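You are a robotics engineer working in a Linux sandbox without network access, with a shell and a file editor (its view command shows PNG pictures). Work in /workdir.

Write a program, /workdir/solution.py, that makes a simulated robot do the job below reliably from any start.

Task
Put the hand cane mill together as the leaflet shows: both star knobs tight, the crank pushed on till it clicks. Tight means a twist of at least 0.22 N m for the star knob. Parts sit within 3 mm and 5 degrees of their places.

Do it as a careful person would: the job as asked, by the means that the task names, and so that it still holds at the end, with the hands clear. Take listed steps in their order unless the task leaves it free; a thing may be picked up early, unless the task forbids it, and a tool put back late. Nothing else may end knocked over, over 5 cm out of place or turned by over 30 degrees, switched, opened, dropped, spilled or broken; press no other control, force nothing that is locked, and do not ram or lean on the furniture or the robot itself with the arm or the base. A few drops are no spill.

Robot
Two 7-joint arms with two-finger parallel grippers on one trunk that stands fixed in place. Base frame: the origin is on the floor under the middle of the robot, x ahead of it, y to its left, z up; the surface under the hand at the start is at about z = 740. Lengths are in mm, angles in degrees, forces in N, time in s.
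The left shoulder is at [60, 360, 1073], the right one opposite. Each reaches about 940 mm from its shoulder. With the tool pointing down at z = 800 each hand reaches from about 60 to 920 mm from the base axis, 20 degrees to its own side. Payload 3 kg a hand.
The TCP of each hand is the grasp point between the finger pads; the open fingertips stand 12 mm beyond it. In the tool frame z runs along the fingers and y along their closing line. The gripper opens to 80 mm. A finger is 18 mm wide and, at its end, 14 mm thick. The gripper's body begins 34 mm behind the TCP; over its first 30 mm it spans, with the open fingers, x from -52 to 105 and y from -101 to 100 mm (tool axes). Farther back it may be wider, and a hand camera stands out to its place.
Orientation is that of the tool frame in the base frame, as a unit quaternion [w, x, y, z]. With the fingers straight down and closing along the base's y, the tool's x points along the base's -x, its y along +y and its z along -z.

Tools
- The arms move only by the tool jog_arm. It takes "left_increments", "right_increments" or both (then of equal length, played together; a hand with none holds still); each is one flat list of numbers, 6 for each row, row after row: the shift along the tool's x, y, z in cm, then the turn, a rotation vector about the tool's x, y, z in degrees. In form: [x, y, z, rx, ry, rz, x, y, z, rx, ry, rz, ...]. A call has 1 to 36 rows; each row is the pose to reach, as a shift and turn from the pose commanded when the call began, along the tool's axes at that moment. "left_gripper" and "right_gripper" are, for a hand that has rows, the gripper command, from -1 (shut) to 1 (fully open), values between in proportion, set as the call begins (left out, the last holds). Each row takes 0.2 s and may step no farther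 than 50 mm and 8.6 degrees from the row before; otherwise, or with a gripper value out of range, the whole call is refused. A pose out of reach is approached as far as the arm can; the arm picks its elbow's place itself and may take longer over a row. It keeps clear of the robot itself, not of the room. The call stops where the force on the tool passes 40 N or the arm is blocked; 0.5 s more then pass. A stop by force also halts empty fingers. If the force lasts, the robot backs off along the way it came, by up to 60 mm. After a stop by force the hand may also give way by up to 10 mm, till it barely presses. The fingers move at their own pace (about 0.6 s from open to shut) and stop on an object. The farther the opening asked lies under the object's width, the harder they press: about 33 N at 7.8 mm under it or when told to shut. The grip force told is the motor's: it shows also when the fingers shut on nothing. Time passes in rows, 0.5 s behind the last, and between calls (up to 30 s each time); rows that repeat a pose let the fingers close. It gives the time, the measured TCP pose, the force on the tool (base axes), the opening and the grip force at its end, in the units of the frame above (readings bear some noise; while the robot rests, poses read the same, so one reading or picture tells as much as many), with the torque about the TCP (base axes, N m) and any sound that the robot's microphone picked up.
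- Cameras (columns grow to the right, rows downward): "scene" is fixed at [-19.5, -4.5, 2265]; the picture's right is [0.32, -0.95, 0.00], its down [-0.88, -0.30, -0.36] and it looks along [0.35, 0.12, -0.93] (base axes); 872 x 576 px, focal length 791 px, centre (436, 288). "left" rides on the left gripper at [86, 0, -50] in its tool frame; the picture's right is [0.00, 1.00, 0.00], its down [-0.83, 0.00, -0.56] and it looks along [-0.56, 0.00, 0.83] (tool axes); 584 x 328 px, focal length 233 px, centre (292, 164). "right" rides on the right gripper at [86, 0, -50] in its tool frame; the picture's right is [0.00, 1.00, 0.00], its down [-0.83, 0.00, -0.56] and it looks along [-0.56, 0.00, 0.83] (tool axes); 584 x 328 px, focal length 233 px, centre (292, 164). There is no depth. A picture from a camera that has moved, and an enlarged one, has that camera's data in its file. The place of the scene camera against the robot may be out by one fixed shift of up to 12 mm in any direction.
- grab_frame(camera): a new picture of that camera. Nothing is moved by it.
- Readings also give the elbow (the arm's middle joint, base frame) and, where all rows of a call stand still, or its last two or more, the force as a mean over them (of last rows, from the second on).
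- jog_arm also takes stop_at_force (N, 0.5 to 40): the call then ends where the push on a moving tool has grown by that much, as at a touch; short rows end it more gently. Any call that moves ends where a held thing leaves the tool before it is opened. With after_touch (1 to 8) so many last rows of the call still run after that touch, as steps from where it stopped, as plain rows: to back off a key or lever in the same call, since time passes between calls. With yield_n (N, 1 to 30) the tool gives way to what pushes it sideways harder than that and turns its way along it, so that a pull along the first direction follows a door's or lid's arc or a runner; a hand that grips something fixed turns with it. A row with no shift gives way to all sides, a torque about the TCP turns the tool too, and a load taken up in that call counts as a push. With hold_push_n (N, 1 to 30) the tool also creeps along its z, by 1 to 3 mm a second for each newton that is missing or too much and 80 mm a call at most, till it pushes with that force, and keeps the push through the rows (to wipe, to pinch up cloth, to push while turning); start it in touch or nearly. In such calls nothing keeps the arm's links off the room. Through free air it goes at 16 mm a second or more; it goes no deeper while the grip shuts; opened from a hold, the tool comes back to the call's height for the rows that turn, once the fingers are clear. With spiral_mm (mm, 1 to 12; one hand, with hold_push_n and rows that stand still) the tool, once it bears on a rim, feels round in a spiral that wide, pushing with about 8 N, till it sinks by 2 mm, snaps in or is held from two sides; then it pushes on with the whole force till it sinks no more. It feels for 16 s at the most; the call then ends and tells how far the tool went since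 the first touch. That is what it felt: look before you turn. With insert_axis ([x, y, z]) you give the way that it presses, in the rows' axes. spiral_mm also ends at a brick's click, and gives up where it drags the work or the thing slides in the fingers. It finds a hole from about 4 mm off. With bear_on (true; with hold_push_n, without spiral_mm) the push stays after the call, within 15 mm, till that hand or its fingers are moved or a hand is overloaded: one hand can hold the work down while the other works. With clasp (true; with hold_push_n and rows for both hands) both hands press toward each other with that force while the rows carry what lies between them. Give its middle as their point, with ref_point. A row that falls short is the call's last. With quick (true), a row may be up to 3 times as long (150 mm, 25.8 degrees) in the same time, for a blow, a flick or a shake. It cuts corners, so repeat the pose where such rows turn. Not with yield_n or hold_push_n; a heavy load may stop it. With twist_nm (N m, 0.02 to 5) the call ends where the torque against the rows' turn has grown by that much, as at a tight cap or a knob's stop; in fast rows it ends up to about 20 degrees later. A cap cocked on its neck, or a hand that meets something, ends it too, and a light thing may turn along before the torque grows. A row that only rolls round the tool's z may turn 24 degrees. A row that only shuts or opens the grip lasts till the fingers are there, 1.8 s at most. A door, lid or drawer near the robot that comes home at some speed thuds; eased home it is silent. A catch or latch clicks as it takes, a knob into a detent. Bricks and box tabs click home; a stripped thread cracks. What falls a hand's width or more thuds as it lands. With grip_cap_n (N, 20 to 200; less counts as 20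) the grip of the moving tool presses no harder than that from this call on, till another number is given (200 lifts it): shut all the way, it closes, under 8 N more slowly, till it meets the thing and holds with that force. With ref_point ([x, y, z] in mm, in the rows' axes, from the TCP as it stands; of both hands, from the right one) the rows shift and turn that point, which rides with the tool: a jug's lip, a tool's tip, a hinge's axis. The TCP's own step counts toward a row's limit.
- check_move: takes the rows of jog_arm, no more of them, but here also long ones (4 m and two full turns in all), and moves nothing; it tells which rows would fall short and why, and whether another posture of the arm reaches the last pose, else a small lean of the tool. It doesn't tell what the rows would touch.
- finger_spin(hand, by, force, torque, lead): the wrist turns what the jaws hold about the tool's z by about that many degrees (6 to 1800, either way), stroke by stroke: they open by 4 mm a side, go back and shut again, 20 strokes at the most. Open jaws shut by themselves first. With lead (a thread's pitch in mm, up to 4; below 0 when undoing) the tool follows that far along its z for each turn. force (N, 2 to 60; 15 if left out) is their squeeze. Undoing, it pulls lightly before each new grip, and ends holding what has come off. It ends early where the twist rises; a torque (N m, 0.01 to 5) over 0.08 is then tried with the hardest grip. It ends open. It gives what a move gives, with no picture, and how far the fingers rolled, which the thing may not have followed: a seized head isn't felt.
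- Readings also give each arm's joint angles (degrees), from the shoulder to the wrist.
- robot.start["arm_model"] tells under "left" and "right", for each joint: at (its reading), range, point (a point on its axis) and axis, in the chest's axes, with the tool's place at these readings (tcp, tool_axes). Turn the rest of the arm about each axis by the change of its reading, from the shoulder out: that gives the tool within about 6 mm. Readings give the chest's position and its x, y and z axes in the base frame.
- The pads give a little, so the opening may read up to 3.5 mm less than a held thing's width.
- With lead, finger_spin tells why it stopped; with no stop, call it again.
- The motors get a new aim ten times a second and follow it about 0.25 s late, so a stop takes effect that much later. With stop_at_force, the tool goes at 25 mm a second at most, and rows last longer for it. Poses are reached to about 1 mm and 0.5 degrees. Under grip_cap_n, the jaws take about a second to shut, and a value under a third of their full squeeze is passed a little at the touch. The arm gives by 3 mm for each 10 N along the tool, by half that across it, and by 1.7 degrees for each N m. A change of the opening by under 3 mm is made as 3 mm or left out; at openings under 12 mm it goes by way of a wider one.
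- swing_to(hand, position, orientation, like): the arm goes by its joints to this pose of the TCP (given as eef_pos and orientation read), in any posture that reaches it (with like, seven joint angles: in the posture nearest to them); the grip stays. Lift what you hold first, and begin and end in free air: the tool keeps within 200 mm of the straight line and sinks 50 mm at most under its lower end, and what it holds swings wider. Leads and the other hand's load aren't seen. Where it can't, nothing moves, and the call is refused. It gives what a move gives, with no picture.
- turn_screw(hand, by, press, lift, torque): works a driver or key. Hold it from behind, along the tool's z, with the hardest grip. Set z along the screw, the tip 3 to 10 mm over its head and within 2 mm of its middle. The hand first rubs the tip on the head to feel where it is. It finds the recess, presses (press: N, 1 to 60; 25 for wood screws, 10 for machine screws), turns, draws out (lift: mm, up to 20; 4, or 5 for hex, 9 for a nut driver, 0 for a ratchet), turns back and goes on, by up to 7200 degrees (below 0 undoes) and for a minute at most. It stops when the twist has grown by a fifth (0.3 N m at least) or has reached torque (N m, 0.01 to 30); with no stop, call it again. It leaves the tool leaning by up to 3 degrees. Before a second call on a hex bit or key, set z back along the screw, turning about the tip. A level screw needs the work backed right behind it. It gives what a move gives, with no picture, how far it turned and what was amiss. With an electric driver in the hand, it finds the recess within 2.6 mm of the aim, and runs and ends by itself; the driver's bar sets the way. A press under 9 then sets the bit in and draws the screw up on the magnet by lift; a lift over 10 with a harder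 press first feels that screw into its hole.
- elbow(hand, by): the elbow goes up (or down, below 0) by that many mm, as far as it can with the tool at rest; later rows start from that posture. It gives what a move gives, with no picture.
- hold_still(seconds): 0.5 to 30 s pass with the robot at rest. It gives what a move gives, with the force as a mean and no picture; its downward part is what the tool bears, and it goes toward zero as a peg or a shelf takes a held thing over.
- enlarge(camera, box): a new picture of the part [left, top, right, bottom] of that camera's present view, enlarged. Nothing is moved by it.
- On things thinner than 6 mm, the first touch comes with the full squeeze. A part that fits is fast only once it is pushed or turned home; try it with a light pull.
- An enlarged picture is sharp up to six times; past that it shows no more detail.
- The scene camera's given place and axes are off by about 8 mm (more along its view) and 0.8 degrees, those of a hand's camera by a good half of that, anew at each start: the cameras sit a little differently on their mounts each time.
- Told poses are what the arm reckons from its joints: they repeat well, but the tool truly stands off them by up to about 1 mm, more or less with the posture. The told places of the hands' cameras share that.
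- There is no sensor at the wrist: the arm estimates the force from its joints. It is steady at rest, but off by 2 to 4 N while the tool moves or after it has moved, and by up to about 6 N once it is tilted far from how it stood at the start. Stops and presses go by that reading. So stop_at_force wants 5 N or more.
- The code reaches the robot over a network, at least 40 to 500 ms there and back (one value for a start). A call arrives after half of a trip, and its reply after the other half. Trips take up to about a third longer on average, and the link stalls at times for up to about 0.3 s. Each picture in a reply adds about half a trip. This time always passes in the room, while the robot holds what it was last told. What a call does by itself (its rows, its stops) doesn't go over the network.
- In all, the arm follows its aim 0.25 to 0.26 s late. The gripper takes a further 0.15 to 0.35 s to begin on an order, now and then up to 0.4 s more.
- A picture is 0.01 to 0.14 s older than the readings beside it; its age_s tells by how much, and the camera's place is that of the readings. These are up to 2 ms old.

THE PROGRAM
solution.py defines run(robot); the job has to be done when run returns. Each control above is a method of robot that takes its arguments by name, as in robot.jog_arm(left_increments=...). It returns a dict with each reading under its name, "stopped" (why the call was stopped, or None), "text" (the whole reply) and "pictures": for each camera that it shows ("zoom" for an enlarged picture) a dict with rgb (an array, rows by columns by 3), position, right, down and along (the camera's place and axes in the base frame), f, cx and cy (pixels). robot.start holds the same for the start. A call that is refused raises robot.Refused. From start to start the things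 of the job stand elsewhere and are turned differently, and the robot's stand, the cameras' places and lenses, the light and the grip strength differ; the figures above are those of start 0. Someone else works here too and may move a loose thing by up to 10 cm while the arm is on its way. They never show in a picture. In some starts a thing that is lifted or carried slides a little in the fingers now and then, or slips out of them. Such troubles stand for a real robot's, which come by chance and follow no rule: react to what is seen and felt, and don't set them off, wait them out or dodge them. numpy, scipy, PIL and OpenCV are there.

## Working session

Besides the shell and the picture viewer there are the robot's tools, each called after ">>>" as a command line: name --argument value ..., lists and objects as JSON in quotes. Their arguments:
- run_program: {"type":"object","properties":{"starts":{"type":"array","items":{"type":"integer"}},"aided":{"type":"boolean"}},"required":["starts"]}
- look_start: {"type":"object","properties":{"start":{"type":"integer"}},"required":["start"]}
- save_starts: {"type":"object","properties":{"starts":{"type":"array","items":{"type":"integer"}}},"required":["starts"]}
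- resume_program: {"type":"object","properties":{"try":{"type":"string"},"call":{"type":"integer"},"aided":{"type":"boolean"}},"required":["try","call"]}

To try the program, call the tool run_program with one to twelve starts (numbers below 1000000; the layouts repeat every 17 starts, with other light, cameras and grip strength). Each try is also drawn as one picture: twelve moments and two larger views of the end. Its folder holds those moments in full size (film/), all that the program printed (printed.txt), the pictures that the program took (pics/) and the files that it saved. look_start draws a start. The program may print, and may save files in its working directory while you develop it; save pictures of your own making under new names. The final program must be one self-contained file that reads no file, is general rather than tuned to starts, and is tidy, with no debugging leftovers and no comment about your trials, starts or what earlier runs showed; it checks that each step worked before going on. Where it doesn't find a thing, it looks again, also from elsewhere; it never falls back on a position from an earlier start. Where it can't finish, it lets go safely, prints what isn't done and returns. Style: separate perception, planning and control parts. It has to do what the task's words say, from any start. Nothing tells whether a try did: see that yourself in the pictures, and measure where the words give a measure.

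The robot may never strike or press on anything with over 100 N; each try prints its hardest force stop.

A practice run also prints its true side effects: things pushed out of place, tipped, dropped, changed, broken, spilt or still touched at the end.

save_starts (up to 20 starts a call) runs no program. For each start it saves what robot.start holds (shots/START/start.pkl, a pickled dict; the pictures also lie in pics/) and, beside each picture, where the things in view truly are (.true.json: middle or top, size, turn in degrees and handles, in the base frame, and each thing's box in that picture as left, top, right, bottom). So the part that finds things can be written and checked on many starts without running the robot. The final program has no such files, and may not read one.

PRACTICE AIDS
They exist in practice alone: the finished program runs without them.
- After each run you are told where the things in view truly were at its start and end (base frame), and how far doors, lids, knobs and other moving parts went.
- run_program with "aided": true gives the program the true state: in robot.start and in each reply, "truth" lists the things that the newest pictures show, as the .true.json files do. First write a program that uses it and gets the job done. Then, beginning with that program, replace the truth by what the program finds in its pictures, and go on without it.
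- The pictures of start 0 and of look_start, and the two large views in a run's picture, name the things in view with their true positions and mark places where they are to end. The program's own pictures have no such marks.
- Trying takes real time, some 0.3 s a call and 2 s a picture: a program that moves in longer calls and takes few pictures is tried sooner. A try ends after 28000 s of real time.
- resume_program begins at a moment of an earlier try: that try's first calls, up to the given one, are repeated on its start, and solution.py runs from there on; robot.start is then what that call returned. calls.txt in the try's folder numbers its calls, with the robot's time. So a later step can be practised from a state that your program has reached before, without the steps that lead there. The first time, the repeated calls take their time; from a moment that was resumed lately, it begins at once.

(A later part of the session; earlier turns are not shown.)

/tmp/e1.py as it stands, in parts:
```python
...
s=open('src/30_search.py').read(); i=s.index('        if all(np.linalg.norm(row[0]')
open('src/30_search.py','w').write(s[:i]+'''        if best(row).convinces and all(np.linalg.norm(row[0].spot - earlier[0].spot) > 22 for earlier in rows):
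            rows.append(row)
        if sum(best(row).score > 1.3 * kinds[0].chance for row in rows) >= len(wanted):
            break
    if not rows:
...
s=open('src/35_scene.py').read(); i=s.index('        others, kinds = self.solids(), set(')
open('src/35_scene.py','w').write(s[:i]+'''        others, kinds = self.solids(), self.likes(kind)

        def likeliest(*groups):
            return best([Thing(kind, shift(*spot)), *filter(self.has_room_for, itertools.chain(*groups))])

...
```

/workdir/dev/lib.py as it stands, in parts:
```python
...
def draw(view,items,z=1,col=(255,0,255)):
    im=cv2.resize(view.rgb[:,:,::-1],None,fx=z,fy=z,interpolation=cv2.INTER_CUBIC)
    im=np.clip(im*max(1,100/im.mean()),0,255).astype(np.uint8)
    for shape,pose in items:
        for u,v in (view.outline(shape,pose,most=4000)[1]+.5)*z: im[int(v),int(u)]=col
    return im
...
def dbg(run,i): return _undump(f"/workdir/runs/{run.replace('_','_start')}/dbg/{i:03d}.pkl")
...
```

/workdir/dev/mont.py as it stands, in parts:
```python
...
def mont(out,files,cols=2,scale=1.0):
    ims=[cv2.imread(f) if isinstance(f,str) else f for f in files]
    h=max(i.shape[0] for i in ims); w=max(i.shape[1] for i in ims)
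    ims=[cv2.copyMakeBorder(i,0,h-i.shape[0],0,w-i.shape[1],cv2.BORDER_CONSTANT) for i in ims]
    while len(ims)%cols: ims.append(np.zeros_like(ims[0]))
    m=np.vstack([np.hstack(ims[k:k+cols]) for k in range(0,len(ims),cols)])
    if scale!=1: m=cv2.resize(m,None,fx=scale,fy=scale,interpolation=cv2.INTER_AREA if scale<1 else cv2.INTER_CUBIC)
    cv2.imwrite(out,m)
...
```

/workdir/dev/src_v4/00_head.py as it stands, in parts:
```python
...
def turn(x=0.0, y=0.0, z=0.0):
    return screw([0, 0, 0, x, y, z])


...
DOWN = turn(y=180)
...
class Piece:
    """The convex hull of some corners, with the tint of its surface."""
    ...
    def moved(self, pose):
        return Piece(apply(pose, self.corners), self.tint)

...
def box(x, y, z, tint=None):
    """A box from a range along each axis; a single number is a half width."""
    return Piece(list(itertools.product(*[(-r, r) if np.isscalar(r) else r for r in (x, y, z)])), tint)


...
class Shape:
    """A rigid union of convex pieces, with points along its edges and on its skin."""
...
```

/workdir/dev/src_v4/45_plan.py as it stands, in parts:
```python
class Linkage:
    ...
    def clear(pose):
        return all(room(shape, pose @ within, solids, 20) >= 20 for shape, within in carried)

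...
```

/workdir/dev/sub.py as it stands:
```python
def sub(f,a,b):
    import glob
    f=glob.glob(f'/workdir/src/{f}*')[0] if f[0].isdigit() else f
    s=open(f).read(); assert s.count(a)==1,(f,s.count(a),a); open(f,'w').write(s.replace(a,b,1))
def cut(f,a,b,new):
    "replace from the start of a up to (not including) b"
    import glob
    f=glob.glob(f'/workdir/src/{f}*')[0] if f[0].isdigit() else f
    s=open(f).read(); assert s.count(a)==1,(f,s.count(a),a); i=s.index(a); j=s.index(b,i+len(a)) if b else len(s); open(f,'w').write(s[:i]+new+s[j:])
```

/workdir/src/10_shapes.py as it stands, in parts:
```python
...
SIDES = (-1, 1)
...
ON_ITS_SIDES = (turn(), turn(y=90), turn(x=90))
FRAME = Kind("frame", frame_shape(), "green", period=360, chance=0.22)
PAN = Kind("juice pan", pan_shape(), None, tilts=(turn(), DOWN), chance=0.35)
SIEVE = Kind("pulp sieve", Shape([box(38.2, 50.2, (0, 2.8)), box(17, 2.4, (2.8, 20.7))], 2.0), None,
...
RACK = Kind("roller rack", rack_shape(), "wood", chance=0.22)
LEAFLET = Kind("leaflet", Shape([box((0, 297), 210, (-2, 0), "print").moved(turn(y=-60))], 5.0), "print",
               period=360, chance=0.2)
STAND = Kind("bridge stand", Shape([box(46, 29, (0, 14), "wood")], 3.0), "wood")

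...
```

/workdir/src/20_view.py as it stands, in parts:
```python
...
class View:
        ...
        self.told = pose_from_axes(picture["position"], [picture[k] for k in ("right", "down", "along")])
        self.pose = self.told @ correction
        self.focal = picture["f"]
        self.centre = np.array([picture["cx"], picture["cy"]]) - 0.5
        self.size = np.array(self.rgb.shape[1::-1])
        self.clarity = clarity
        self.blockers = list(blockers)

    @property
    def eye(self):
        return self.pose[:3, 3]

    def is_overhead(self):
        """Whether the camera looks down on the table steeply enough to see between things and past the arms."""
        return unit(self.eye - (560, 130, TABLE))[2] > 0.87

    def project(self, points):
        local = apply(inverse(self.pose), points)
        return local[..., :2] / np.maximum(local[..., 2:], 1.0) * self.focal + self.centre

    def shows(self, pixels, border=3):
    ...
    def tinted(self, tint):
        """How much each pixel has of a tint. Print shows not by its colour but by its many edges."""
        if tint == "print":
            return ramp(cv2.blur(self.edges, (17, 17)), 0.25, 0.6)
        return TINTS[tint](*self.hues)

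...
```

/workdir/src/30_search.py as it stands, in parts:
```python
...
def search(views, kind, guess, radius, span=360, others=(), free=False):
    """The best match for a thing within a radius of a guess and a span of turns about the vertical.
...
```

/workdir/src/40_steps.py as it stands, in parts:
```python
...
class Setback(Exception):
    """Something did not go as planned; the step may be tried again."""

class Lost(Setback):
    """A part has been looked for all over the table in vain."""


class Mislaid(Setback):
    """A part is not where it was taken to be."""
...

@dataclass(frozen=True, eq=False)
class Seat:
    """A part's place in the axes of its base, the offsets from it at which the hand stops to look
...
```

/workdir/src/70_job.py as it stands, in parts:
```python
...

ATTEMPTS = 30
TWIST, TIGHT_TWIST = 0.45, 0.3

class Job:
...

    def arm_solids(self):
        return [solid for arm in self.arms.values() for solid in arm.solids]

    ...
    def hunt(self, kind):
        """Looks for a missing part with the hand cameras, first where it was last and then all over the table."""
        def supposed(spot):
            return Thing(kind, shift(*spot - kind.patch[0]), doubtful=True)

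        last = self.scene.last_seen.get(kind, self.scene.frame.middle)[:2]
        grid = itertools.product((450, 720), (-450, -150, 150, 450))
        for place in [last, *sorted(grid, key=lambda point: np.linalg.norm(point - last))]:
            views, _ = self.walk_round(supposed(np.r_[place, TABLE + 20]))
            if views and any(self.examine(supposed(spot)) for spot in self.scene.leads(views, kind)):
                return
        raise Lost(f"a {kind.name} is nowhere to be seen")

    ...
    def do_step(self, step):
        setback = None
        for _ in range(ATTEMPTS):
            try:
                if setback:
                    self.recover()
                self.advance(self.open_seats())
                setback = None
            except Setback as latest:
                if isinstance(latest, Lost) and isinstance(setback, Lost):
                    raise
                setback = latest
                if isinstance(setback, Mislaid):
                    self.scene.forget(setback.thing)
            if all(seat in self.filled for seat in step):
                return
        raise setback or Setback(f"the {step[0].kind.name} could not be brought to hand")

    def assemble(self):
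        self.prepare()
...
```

View /workdir/view/a.jpg

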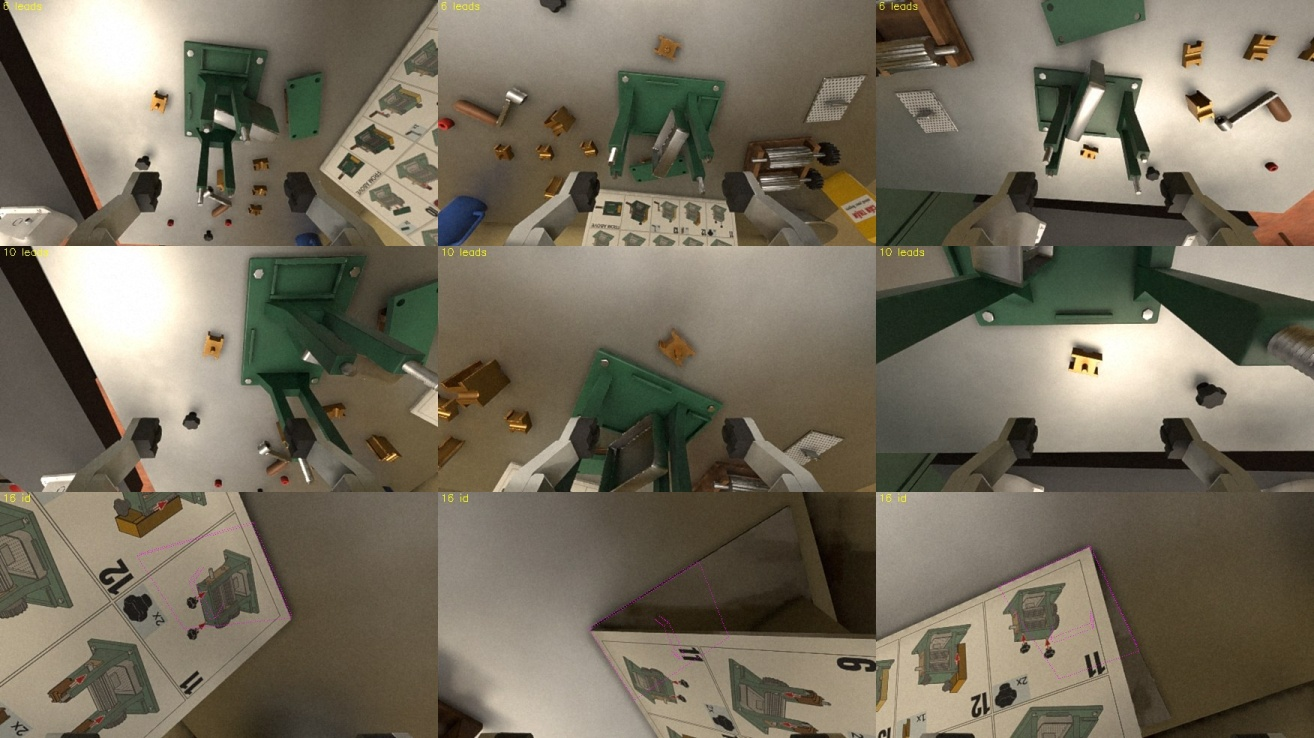

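```bash
cd /workdir; cat > dev/sl.py <<'E'
import glob,re
seen=set()
for f in sorted(glob.glob('/workdir/runs/0[2-9]*/log.txt')):
    L=open(f).read().split('\n'); r=f.split('/')[-2].replace('start','')
    if r<'024': continue
    for i,l in enumerate(L):
        if 'slipped out' in l:
            kind=l.split('the ')[1].split(' slipped')[0]
            prev=next(x for x in L[i::-1] if re.match(r'  \d+ ',x)); pos=re.search(r'\[([-\d. ]+)\] F',prev)[1]; row=re.search(r'row (\d+)',prev); n=re.search(r' n(\d+)',prev)[1]
            nxt=next((x for x in L[i:] if x.startswith('identify '+kind[:6]) and 'True' in x),'')
            m=re.search(r'True (.{6}) [\d.]+ (\[.*?\]) up (\[.*?\])',nxt)
            t0=int(prev.split()[1][:-1]); e=next((x for x in L[i:] if x.startswith('====')),None)
            print(r,kind[:9],f"row {row[1] if row else '-'}/{n}",[round(float(x)) for x in pos.split()],'->',*(m.groups()[1:] if m else ('?',)),nxt.split('tilt')[-1].split()[0] if 'tilt' in nxt else '', 'step done +%ds'%(float(e.split()[-1])-t0) if e else 'END')
E
dev/py dev/sl.py
```

```text
024_10 long roll row -/5 [680, 476, 824] -> [686 468 776] [-0.00 -0.00 1.00] 90 step done +87s
024_10 pinned be row 5/5 [640, -306, 826] -> [599 -305 750] [-0.78 -0.00 -0.63] 129 END
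025_13 low beari row 17/26 [565, -49, 966] -> [587 -84 752] [-1.00 -0.00 -0.01] 90 step done +328s
025_13 low beari row -/32 [633, -416, 808] -> [409 109 748] [0.01 -0.00 1.00] 0 step done +102s
027_1 gear cove row -/5 [730, 434, 929] -> [812 444 755] [1.00 -0.00 -0.00] 90 step done +435s
027_1 crank row 11/12 [530, -53, 884] -> ? 88 END
027_10 gear cove row -/12 [726, 630, 929] -> ?  END
027_3 low beari row 17/29 [469, 114, 964] -> [434 87 747] [-0.01 0.00 1.00] 0 step done +122s
027_3 short rol row -/5 [606, 473, 820] -> [610 477 774] [-0.04 0.01 1.00] 90 step done +68s
027_3 pinned be row -/9 [556, 28, 800] -> [386 27 753] [0.01 -0.00 1.00] 0 step done +131s
027_3 bridge pl row 5/5 [702, 84, 829] -> [703 83 757] [-0.00 -0.00 1.00] 0 step done +83s
027_5 short rol row -/5 [696, 389, 821] -> [696 394 773] [-0.14 0.01 0.99] 90 step done +89s
027_5 pinned be row 5/5 [604, -112, 825] -> [644 -113 752] [0.00 0.60 -0.80] 144 step done +155s
027_5 gear cove row -/9 [724, 576, 928] -> [875 545 756] [1.00 0.00 0.00] 90 END
027_5 gear cove row -/14 [450, 444, 930] -> [460 270 774] [-0.01 -1.00 -0.00] 90 END
027_5 gear cove row 9/18 [529, 442, 1108] -> [654 378 761] [1.00 -0.01 0.08] 85 END
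037_17 gear cove row -/5 [474, 597, 930] -> [482 601 810] [-0.00 0.00 1.00] 0 step done +82s
037_17 crank row 5/5 [635, -103, 820] -> ? 88 END
037_18 juice pan row 11/17 [511, 188, 971] -> [438 205 759] [0.06 0.13 0.99] 9 step done +177s
037_18 tall bear row 5/5 [483, -133, 842] -> [487 -131 764] [-0.00 0.00 1.00] 0 step done +194s
037_19 long roll row 4/15 [811, 359, 963] -> [812 350 773] [0.05 0.01 1.00] 90 step done +122s
037_19 pinned be row 5/18 [537, -113, 966] -> [541 -125 755] [-0.00 -0.00 1.00] 0 step done +106s
037_22 pulp siev row 9/23 [574, 445, 962] -> [572 475 750] [-0.00 0.00 1.00] 0 step done +79s
037_23 tall bear row 10/28 [462, -39, 995] -> [450 -58 763] [0.00 0.00 1.00] 0 step done +262s
037_23 tall bear row 4/20 [626, -326, 970] -> [610 -293 759] [-0.00 1.00 -0.00] 90 step done +141s
037_24 low beari row 4/28 [497, -110, 943] -> [549 -119 747] [0.01 0.00 1.00] 0 step done +132s
037_24 pinned be row 4/21 [541, -458, 942] -> [569 -439 751] [-1.00 -0.00 0.00] 90 step done +253s
037_24 crank row 12/13 [582, -83, 904] -> ?  END
037_30 gear cove row -/5 [634, 561, 928] -> [546 589 756] [1.00 0.00 -0.00] 90 step done +130s
038_26 tall bear row 7/26 [516, -259, 995] -> [622 -389 752] [-1.00 -0.00 -0.00] 90 step done +137s
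038_26 long roll row -/5 [781, 337, 824] -> [780 328 776] [0.00 -0.00 1.00] 90 step done +66s
038_27 pinned be row 5/5 [654, 25, 821] -> [649 26 755] [0.00 -0.00 1.00] 0 step done +109s
038_28 low beari row 5/5 [448, -188, 826] -> [463 -176 752] [-1.00 -0.00 -0.00] 90 step done +147s
038_28 crank row 3/12 [732, -121, 885] -> ? 88 END
038_29 juice pan row 10/23 [524, 315, 972] -> [531 332 749] [-0.02 -0.00 1.00] 0 step done +149s
038_29 long roll row 10/21 [531, 451, 972] -> [543 489 761] [-0.00 0.02 1.00] 91 step done +68s
038_31 long roll row 7/16 [703, 435, 964] -> [718 478 774] [-0.00 -0.00 1.00] 90 step done +70s
038_31 pinned be row 4/19 [777, 55, 951] -> [836 68 751] [-1.00 -0.00 -0.00] 90 step done +233s
038_33 tall bear row 9/29 [741, 35, 994] -> [773 7 764] [-0.00 -0.00 1.00] 0 step done +69s
038_33 gear cove row -/10 [699, 677, 930] -> [795 389 755] [-1.00 -0.02 -0.00] 90 step done +467s
038_44 pinned be row 6/24 [643, -296, 966] -> [752 -388 754] [-0.00 -0.00 1.00] 0 step done +77s
038_44 bridge pl row 14/14 [542, 200, 952] -> [543 177 902] [-0.13 -0.20 0.97] 13 step done +128s
039_33 juice pan row 14/14 [605, 171, 972] -> [893 409 750] [0.00 -0.00 1.00] 0 END
```

```bash
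cd /workdir; cat > /tmp/e.py <<'E'
from sub import *
sub('40','''class Lost(Setback):
    """A part has been looked for all over the table in vain."""


''','')
sub('70','        raise Lost(f"a {kind.name} is nowhere to be seen")','        self.scene.mirages.clear()\n        raise Setback(f"a {kind.name} is nowhere to be seen")')
sub('70','''                if isinstance(latest, Lost) and isinstance(setback, Lost):
                    raise
''','')
sub('70','''        setback = None
        for _ in range(ATTEMPTS):
''','''        setback, deadline = None, self.time + PATIENCE
        for _ in range(ATTEMPTS):
''')
sub('70','''            if all(seat in self.filled for seat in step):
                return
''','''            if all(seat in self.filled for seat in step):
                return
            if self.time > deadline:
                break
''')
sub('70','''ATTEMPTS = 30
''','''ATTEMPTS, PATIENCE = 30, 2000.0
''')
sub('70','''    def arm_solids(self):''','''    @property
    def time(self):
        return max(arm.reply["time"] for arm in self.arms.values())

    def arm_solids(self):''')
sub('10','''@dataclass(frozen=True, eq=False)
class Kind:''','''def leaflet_shape():
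    prop = Piece([(x, 209 * side, z) for x, z in ((3, 0), (150, 0), (150, 254)) for side in SIDES])
    return Shape([box((0, 297), 210, (-2, 0), "print").moved(turn(y=-60)), prop], 6.0)


@dataclass(frozen=True, eq=False)
class Kind:''')
cut('10','LEAFLET = Kind(','STAND = Kind','LEAFLET = Kind("leaflet", leaflet_shape(), "print", period=360, chance=0.2)\n')
sub('10','tilts=(turn(), DOWN), chance=0.35)','tilts=(*ON_ITS_SIDES, DOWN), chance=0.35)')
E
cat dev/sub.py; dev/py /tmp/e.py; grep -n -A2 "^LEAFLET =" src/10*; sed -n 110,240p src/00_head.py; cat > dev/c6.py <<'E'
from lib import *
ims=[]
views,d=dbg('039_33',16); s=d[0]
L=[t for t in s.things if t.kind is LEAFLET]
for v in views: ims.append(draw(v,[t.solid for t in L]))
views,d=dbg('039_33',6)
for v in views:
    e=np.clip(v.edges*(1-np.maximum(v.tinted('green'),0))*150,0,255).astype(np.uint8); ims.append(cv2.merge([e,(v.tinted('green')*120).astype(np.uint8),e]))
mont('/workdir/view/a.jpg',ims,3,0.8)
E
dev/py dev/c6.py
```

```text
def sub(f,a,b):
    import glob
    f=glob.glob(f'/workdir/src/{f}*')[0] if f[0].isdigit() else f
    s=open(f).read(); assert s.count(a)==1,(f,s.count(a),a); open(f,'w').write(s.replace(a,b,1))
def cut(f,a,b,new):
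    "replace from the start of a up to (not including) b"
    import glob
    f=glob.glob(f'/workdir/src/{f}*')[0] if f[0].isdigit() else f
    s=open(f).read(); assert s.count(a)==1,(f,s.count(a),a); i=s.index(a); j=s.index(b,i+len(a)) if b else len(s); open(f,'w').write(s[:i]+new+s[j:])
157:LEAFLET = Kind("leaflet", leaflet_shape(), "print", period=360, chance=0.2)
158-STAND = Kind("bridge stand", Shape([box(46, 29, (0, 14), "wood")], 3.0), "wood")
159-
        return np.unique(self.hull.equations.round(5), axis=0)

    def edges(self):
        """Each edge as the numbers of its corners and the normals of its two faces."""
        normals, faces = self.hull.equations[:, :3], self.hull.simplices
        for face, neighbours in enumerate(self.hull.neighbors):
            for k, other in enumerate(neighbours):
                if other > face and normals[face] @ normals[other] < 0.99999:
                    yield faces[face, k - 1], faces[face, k - 2], normals[face], normals[other]


def box(x, y, z, tint=None):
    """A box from a range along each axis; a single number is a half width."""
    return Piece(list(itertools.product(*[(-r, r) if np.isscalar(r) else r for r in (x, y, z)])), tint)


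def lathe(profile, tint=None, at=(0, 0), sides=24):
    """A round piece about an upright axis, from pairs of radius and height."""
    angles = (np.arange(sides) + 0.5) * 2 * np.pi / sides
    return Piece([(at[0] + r * np.cos(a), at[1] + r * np.sin(a), z) for r, z in profile for a in angles], tint)


def rod(radius, low, high, tint=None, at=(0, 0)):
    return lathe([(radius, low), (radius, high)], tint, at)


def loft(sections, tint=None):
    """A piece through level rectangles, each given as ranges in x and y and a height."""
    return Piece(np.vstack([box(x, y, (z,)).corners for x, y, z in sections]), tint)


class Shape:
    """A rigid union of convex pieces, with points along its edges and on its skin."""

    def __init__(self, pieces, spacing=1.5):
        self.pieces = list(pieces)
        self.spacing = spacing
        self.corners = np.vstack([piece.corners for piece in self.pieces])
        self.middle = (self.corners.min(0) + self.corners.max(0)) / 2
        self.radius = np.linalg.norm(self.corners - self.middle, axis=1).max()
        self.planes = np.vstack([piece.planes for piece in self.pieces]).astype(np.float32)
        self.firsts = np.cumsum([0] + [len(piece.planes) for piece in self.pieces[:-1]])

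    def heights(self, points):
        return np.asarray(points, np.float32) @ self.planes[:, :3].T + self.planes[:, 3]

    def clearance(self, points):
        """How far, at least, each point lies outside the shape; below zero inside it."""
        return np.maximum.reduceat(self.heights(points), self.firsts, axis=1).min(axis=1)

    def hides(self, points, eye, margin):
        """Whether the shape, grown by the margin, lies between each point and the eye."""
        here, there = self.heights(points) - margin, self.heights(eye) - margin
        with np.errstate(divide="ignore", invalid="ignore"):
            crossing = here / (here - there)
        enter = np.where(here > 0, np.where(there > 0, 2, crossing), 0)
        leave = np.where((there > 0) & (here <= 0), crossing, 1)
        return (np.maximum.reduceat(enter, self.firsts, axis=1)
                < np.minimum.reduceat(leave, self.firsts, axis=1)).any(axis=1)

    @cached_property
    def edges(self):
        """Points on the outer edges: place, direction and the normals on both sides."""
        rows = []
        for piece in self.pieces:
            for i, j, first, second in piece.edges():
                start, span = piece.corners[i], piece.corners[j] - piece.corners[i]
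                count = max(1, round(np.linalg.norm(span) / self.spacing))
                rows += [(start + span * (k + 0.5) / count, span, first, second) for k in range(count)]
        place, span, first, second = np.transpose(rows, (1, 0, 2))
        outer = np.ones(len(place), bool)
        for normal in (first, second, unit(first + second)):
            outer &= self.clearance(place + 0.3 * normal) > 0.1
        return place[outer], unit(span[outer]), first[outer], second[outer]

    @cached_property
    def skin(self):
        """Points spread over the outer faces: place, normal and tint."""
        chance = np.random.default_rng(0)
        places, normals, tints = [], [], []
        for piece in self.pieces:
            faces = piece.corners[piece.hull.simplices]
            areas = np.linalg.norm(np.cross(faces[:, 1] - faces[:, 0], faces[:, 2] - faces[:, 0]), axis=1) / 2
            count = int(areas.sum() / (2 * self.spacing) ** 2) + 1
            chosen = chance.choice(len(faces), count, p=areas / areas.sum())
            places.append(np.einsum("nk,nkd->nd", chance.dirichlet([1, 1, 1], count), faces[chosen]))
            normals.append(piece.hull.equations[chosen, :3])
            tints += [piece.tint or ""] * count
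        places, normals = np.vstack(places), np.vstack(normals)
        outer = self.clearance(places + 0.3 * normals) > 0.1
        return places[outer], normals[outer], np.array(tints)[outer]

    @cached_property
    def wires(self):
        return np.vstack([self.corners, self.edges[0]])

    @cached_property
    def cloud(self):
        return cKDTree(np.vstack([self.wires, self.skin[0]]))

    def bottom(self, pose):
        return apply(pose, self.corners)[:, 2].min()

    def grounded(self, pose):
        """A pose raised or lowered till the shape just touches height zero."""
        return shift(z=-self.bottom(pose)) @ pose

    def least_clearance(self, points, enough):
        low, high = self.corners.min(0) - enough, self.corners.max(0) + enough
        near = points[((points > low) & (points < high)).all(axis=1)]
        return min(float(self.clearance(near).min()), enough) if len(near) else enough


def room(shape, pose, solids, enough=12.0):
    """The least gap between a shape and some others, counted only up to what is enough."""
    least = enough
    for other, place in solids:
        relative = inverse(pose) @ place
        if shape.clearance(apply(relative, [other.middle]))[0] < other.radius + least:
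            least = shape.least_clearance(apply(relative, other.wires), least)
            least = other.least_clearance(apply(inverse(relative), shape.wires), least)
    return least
```

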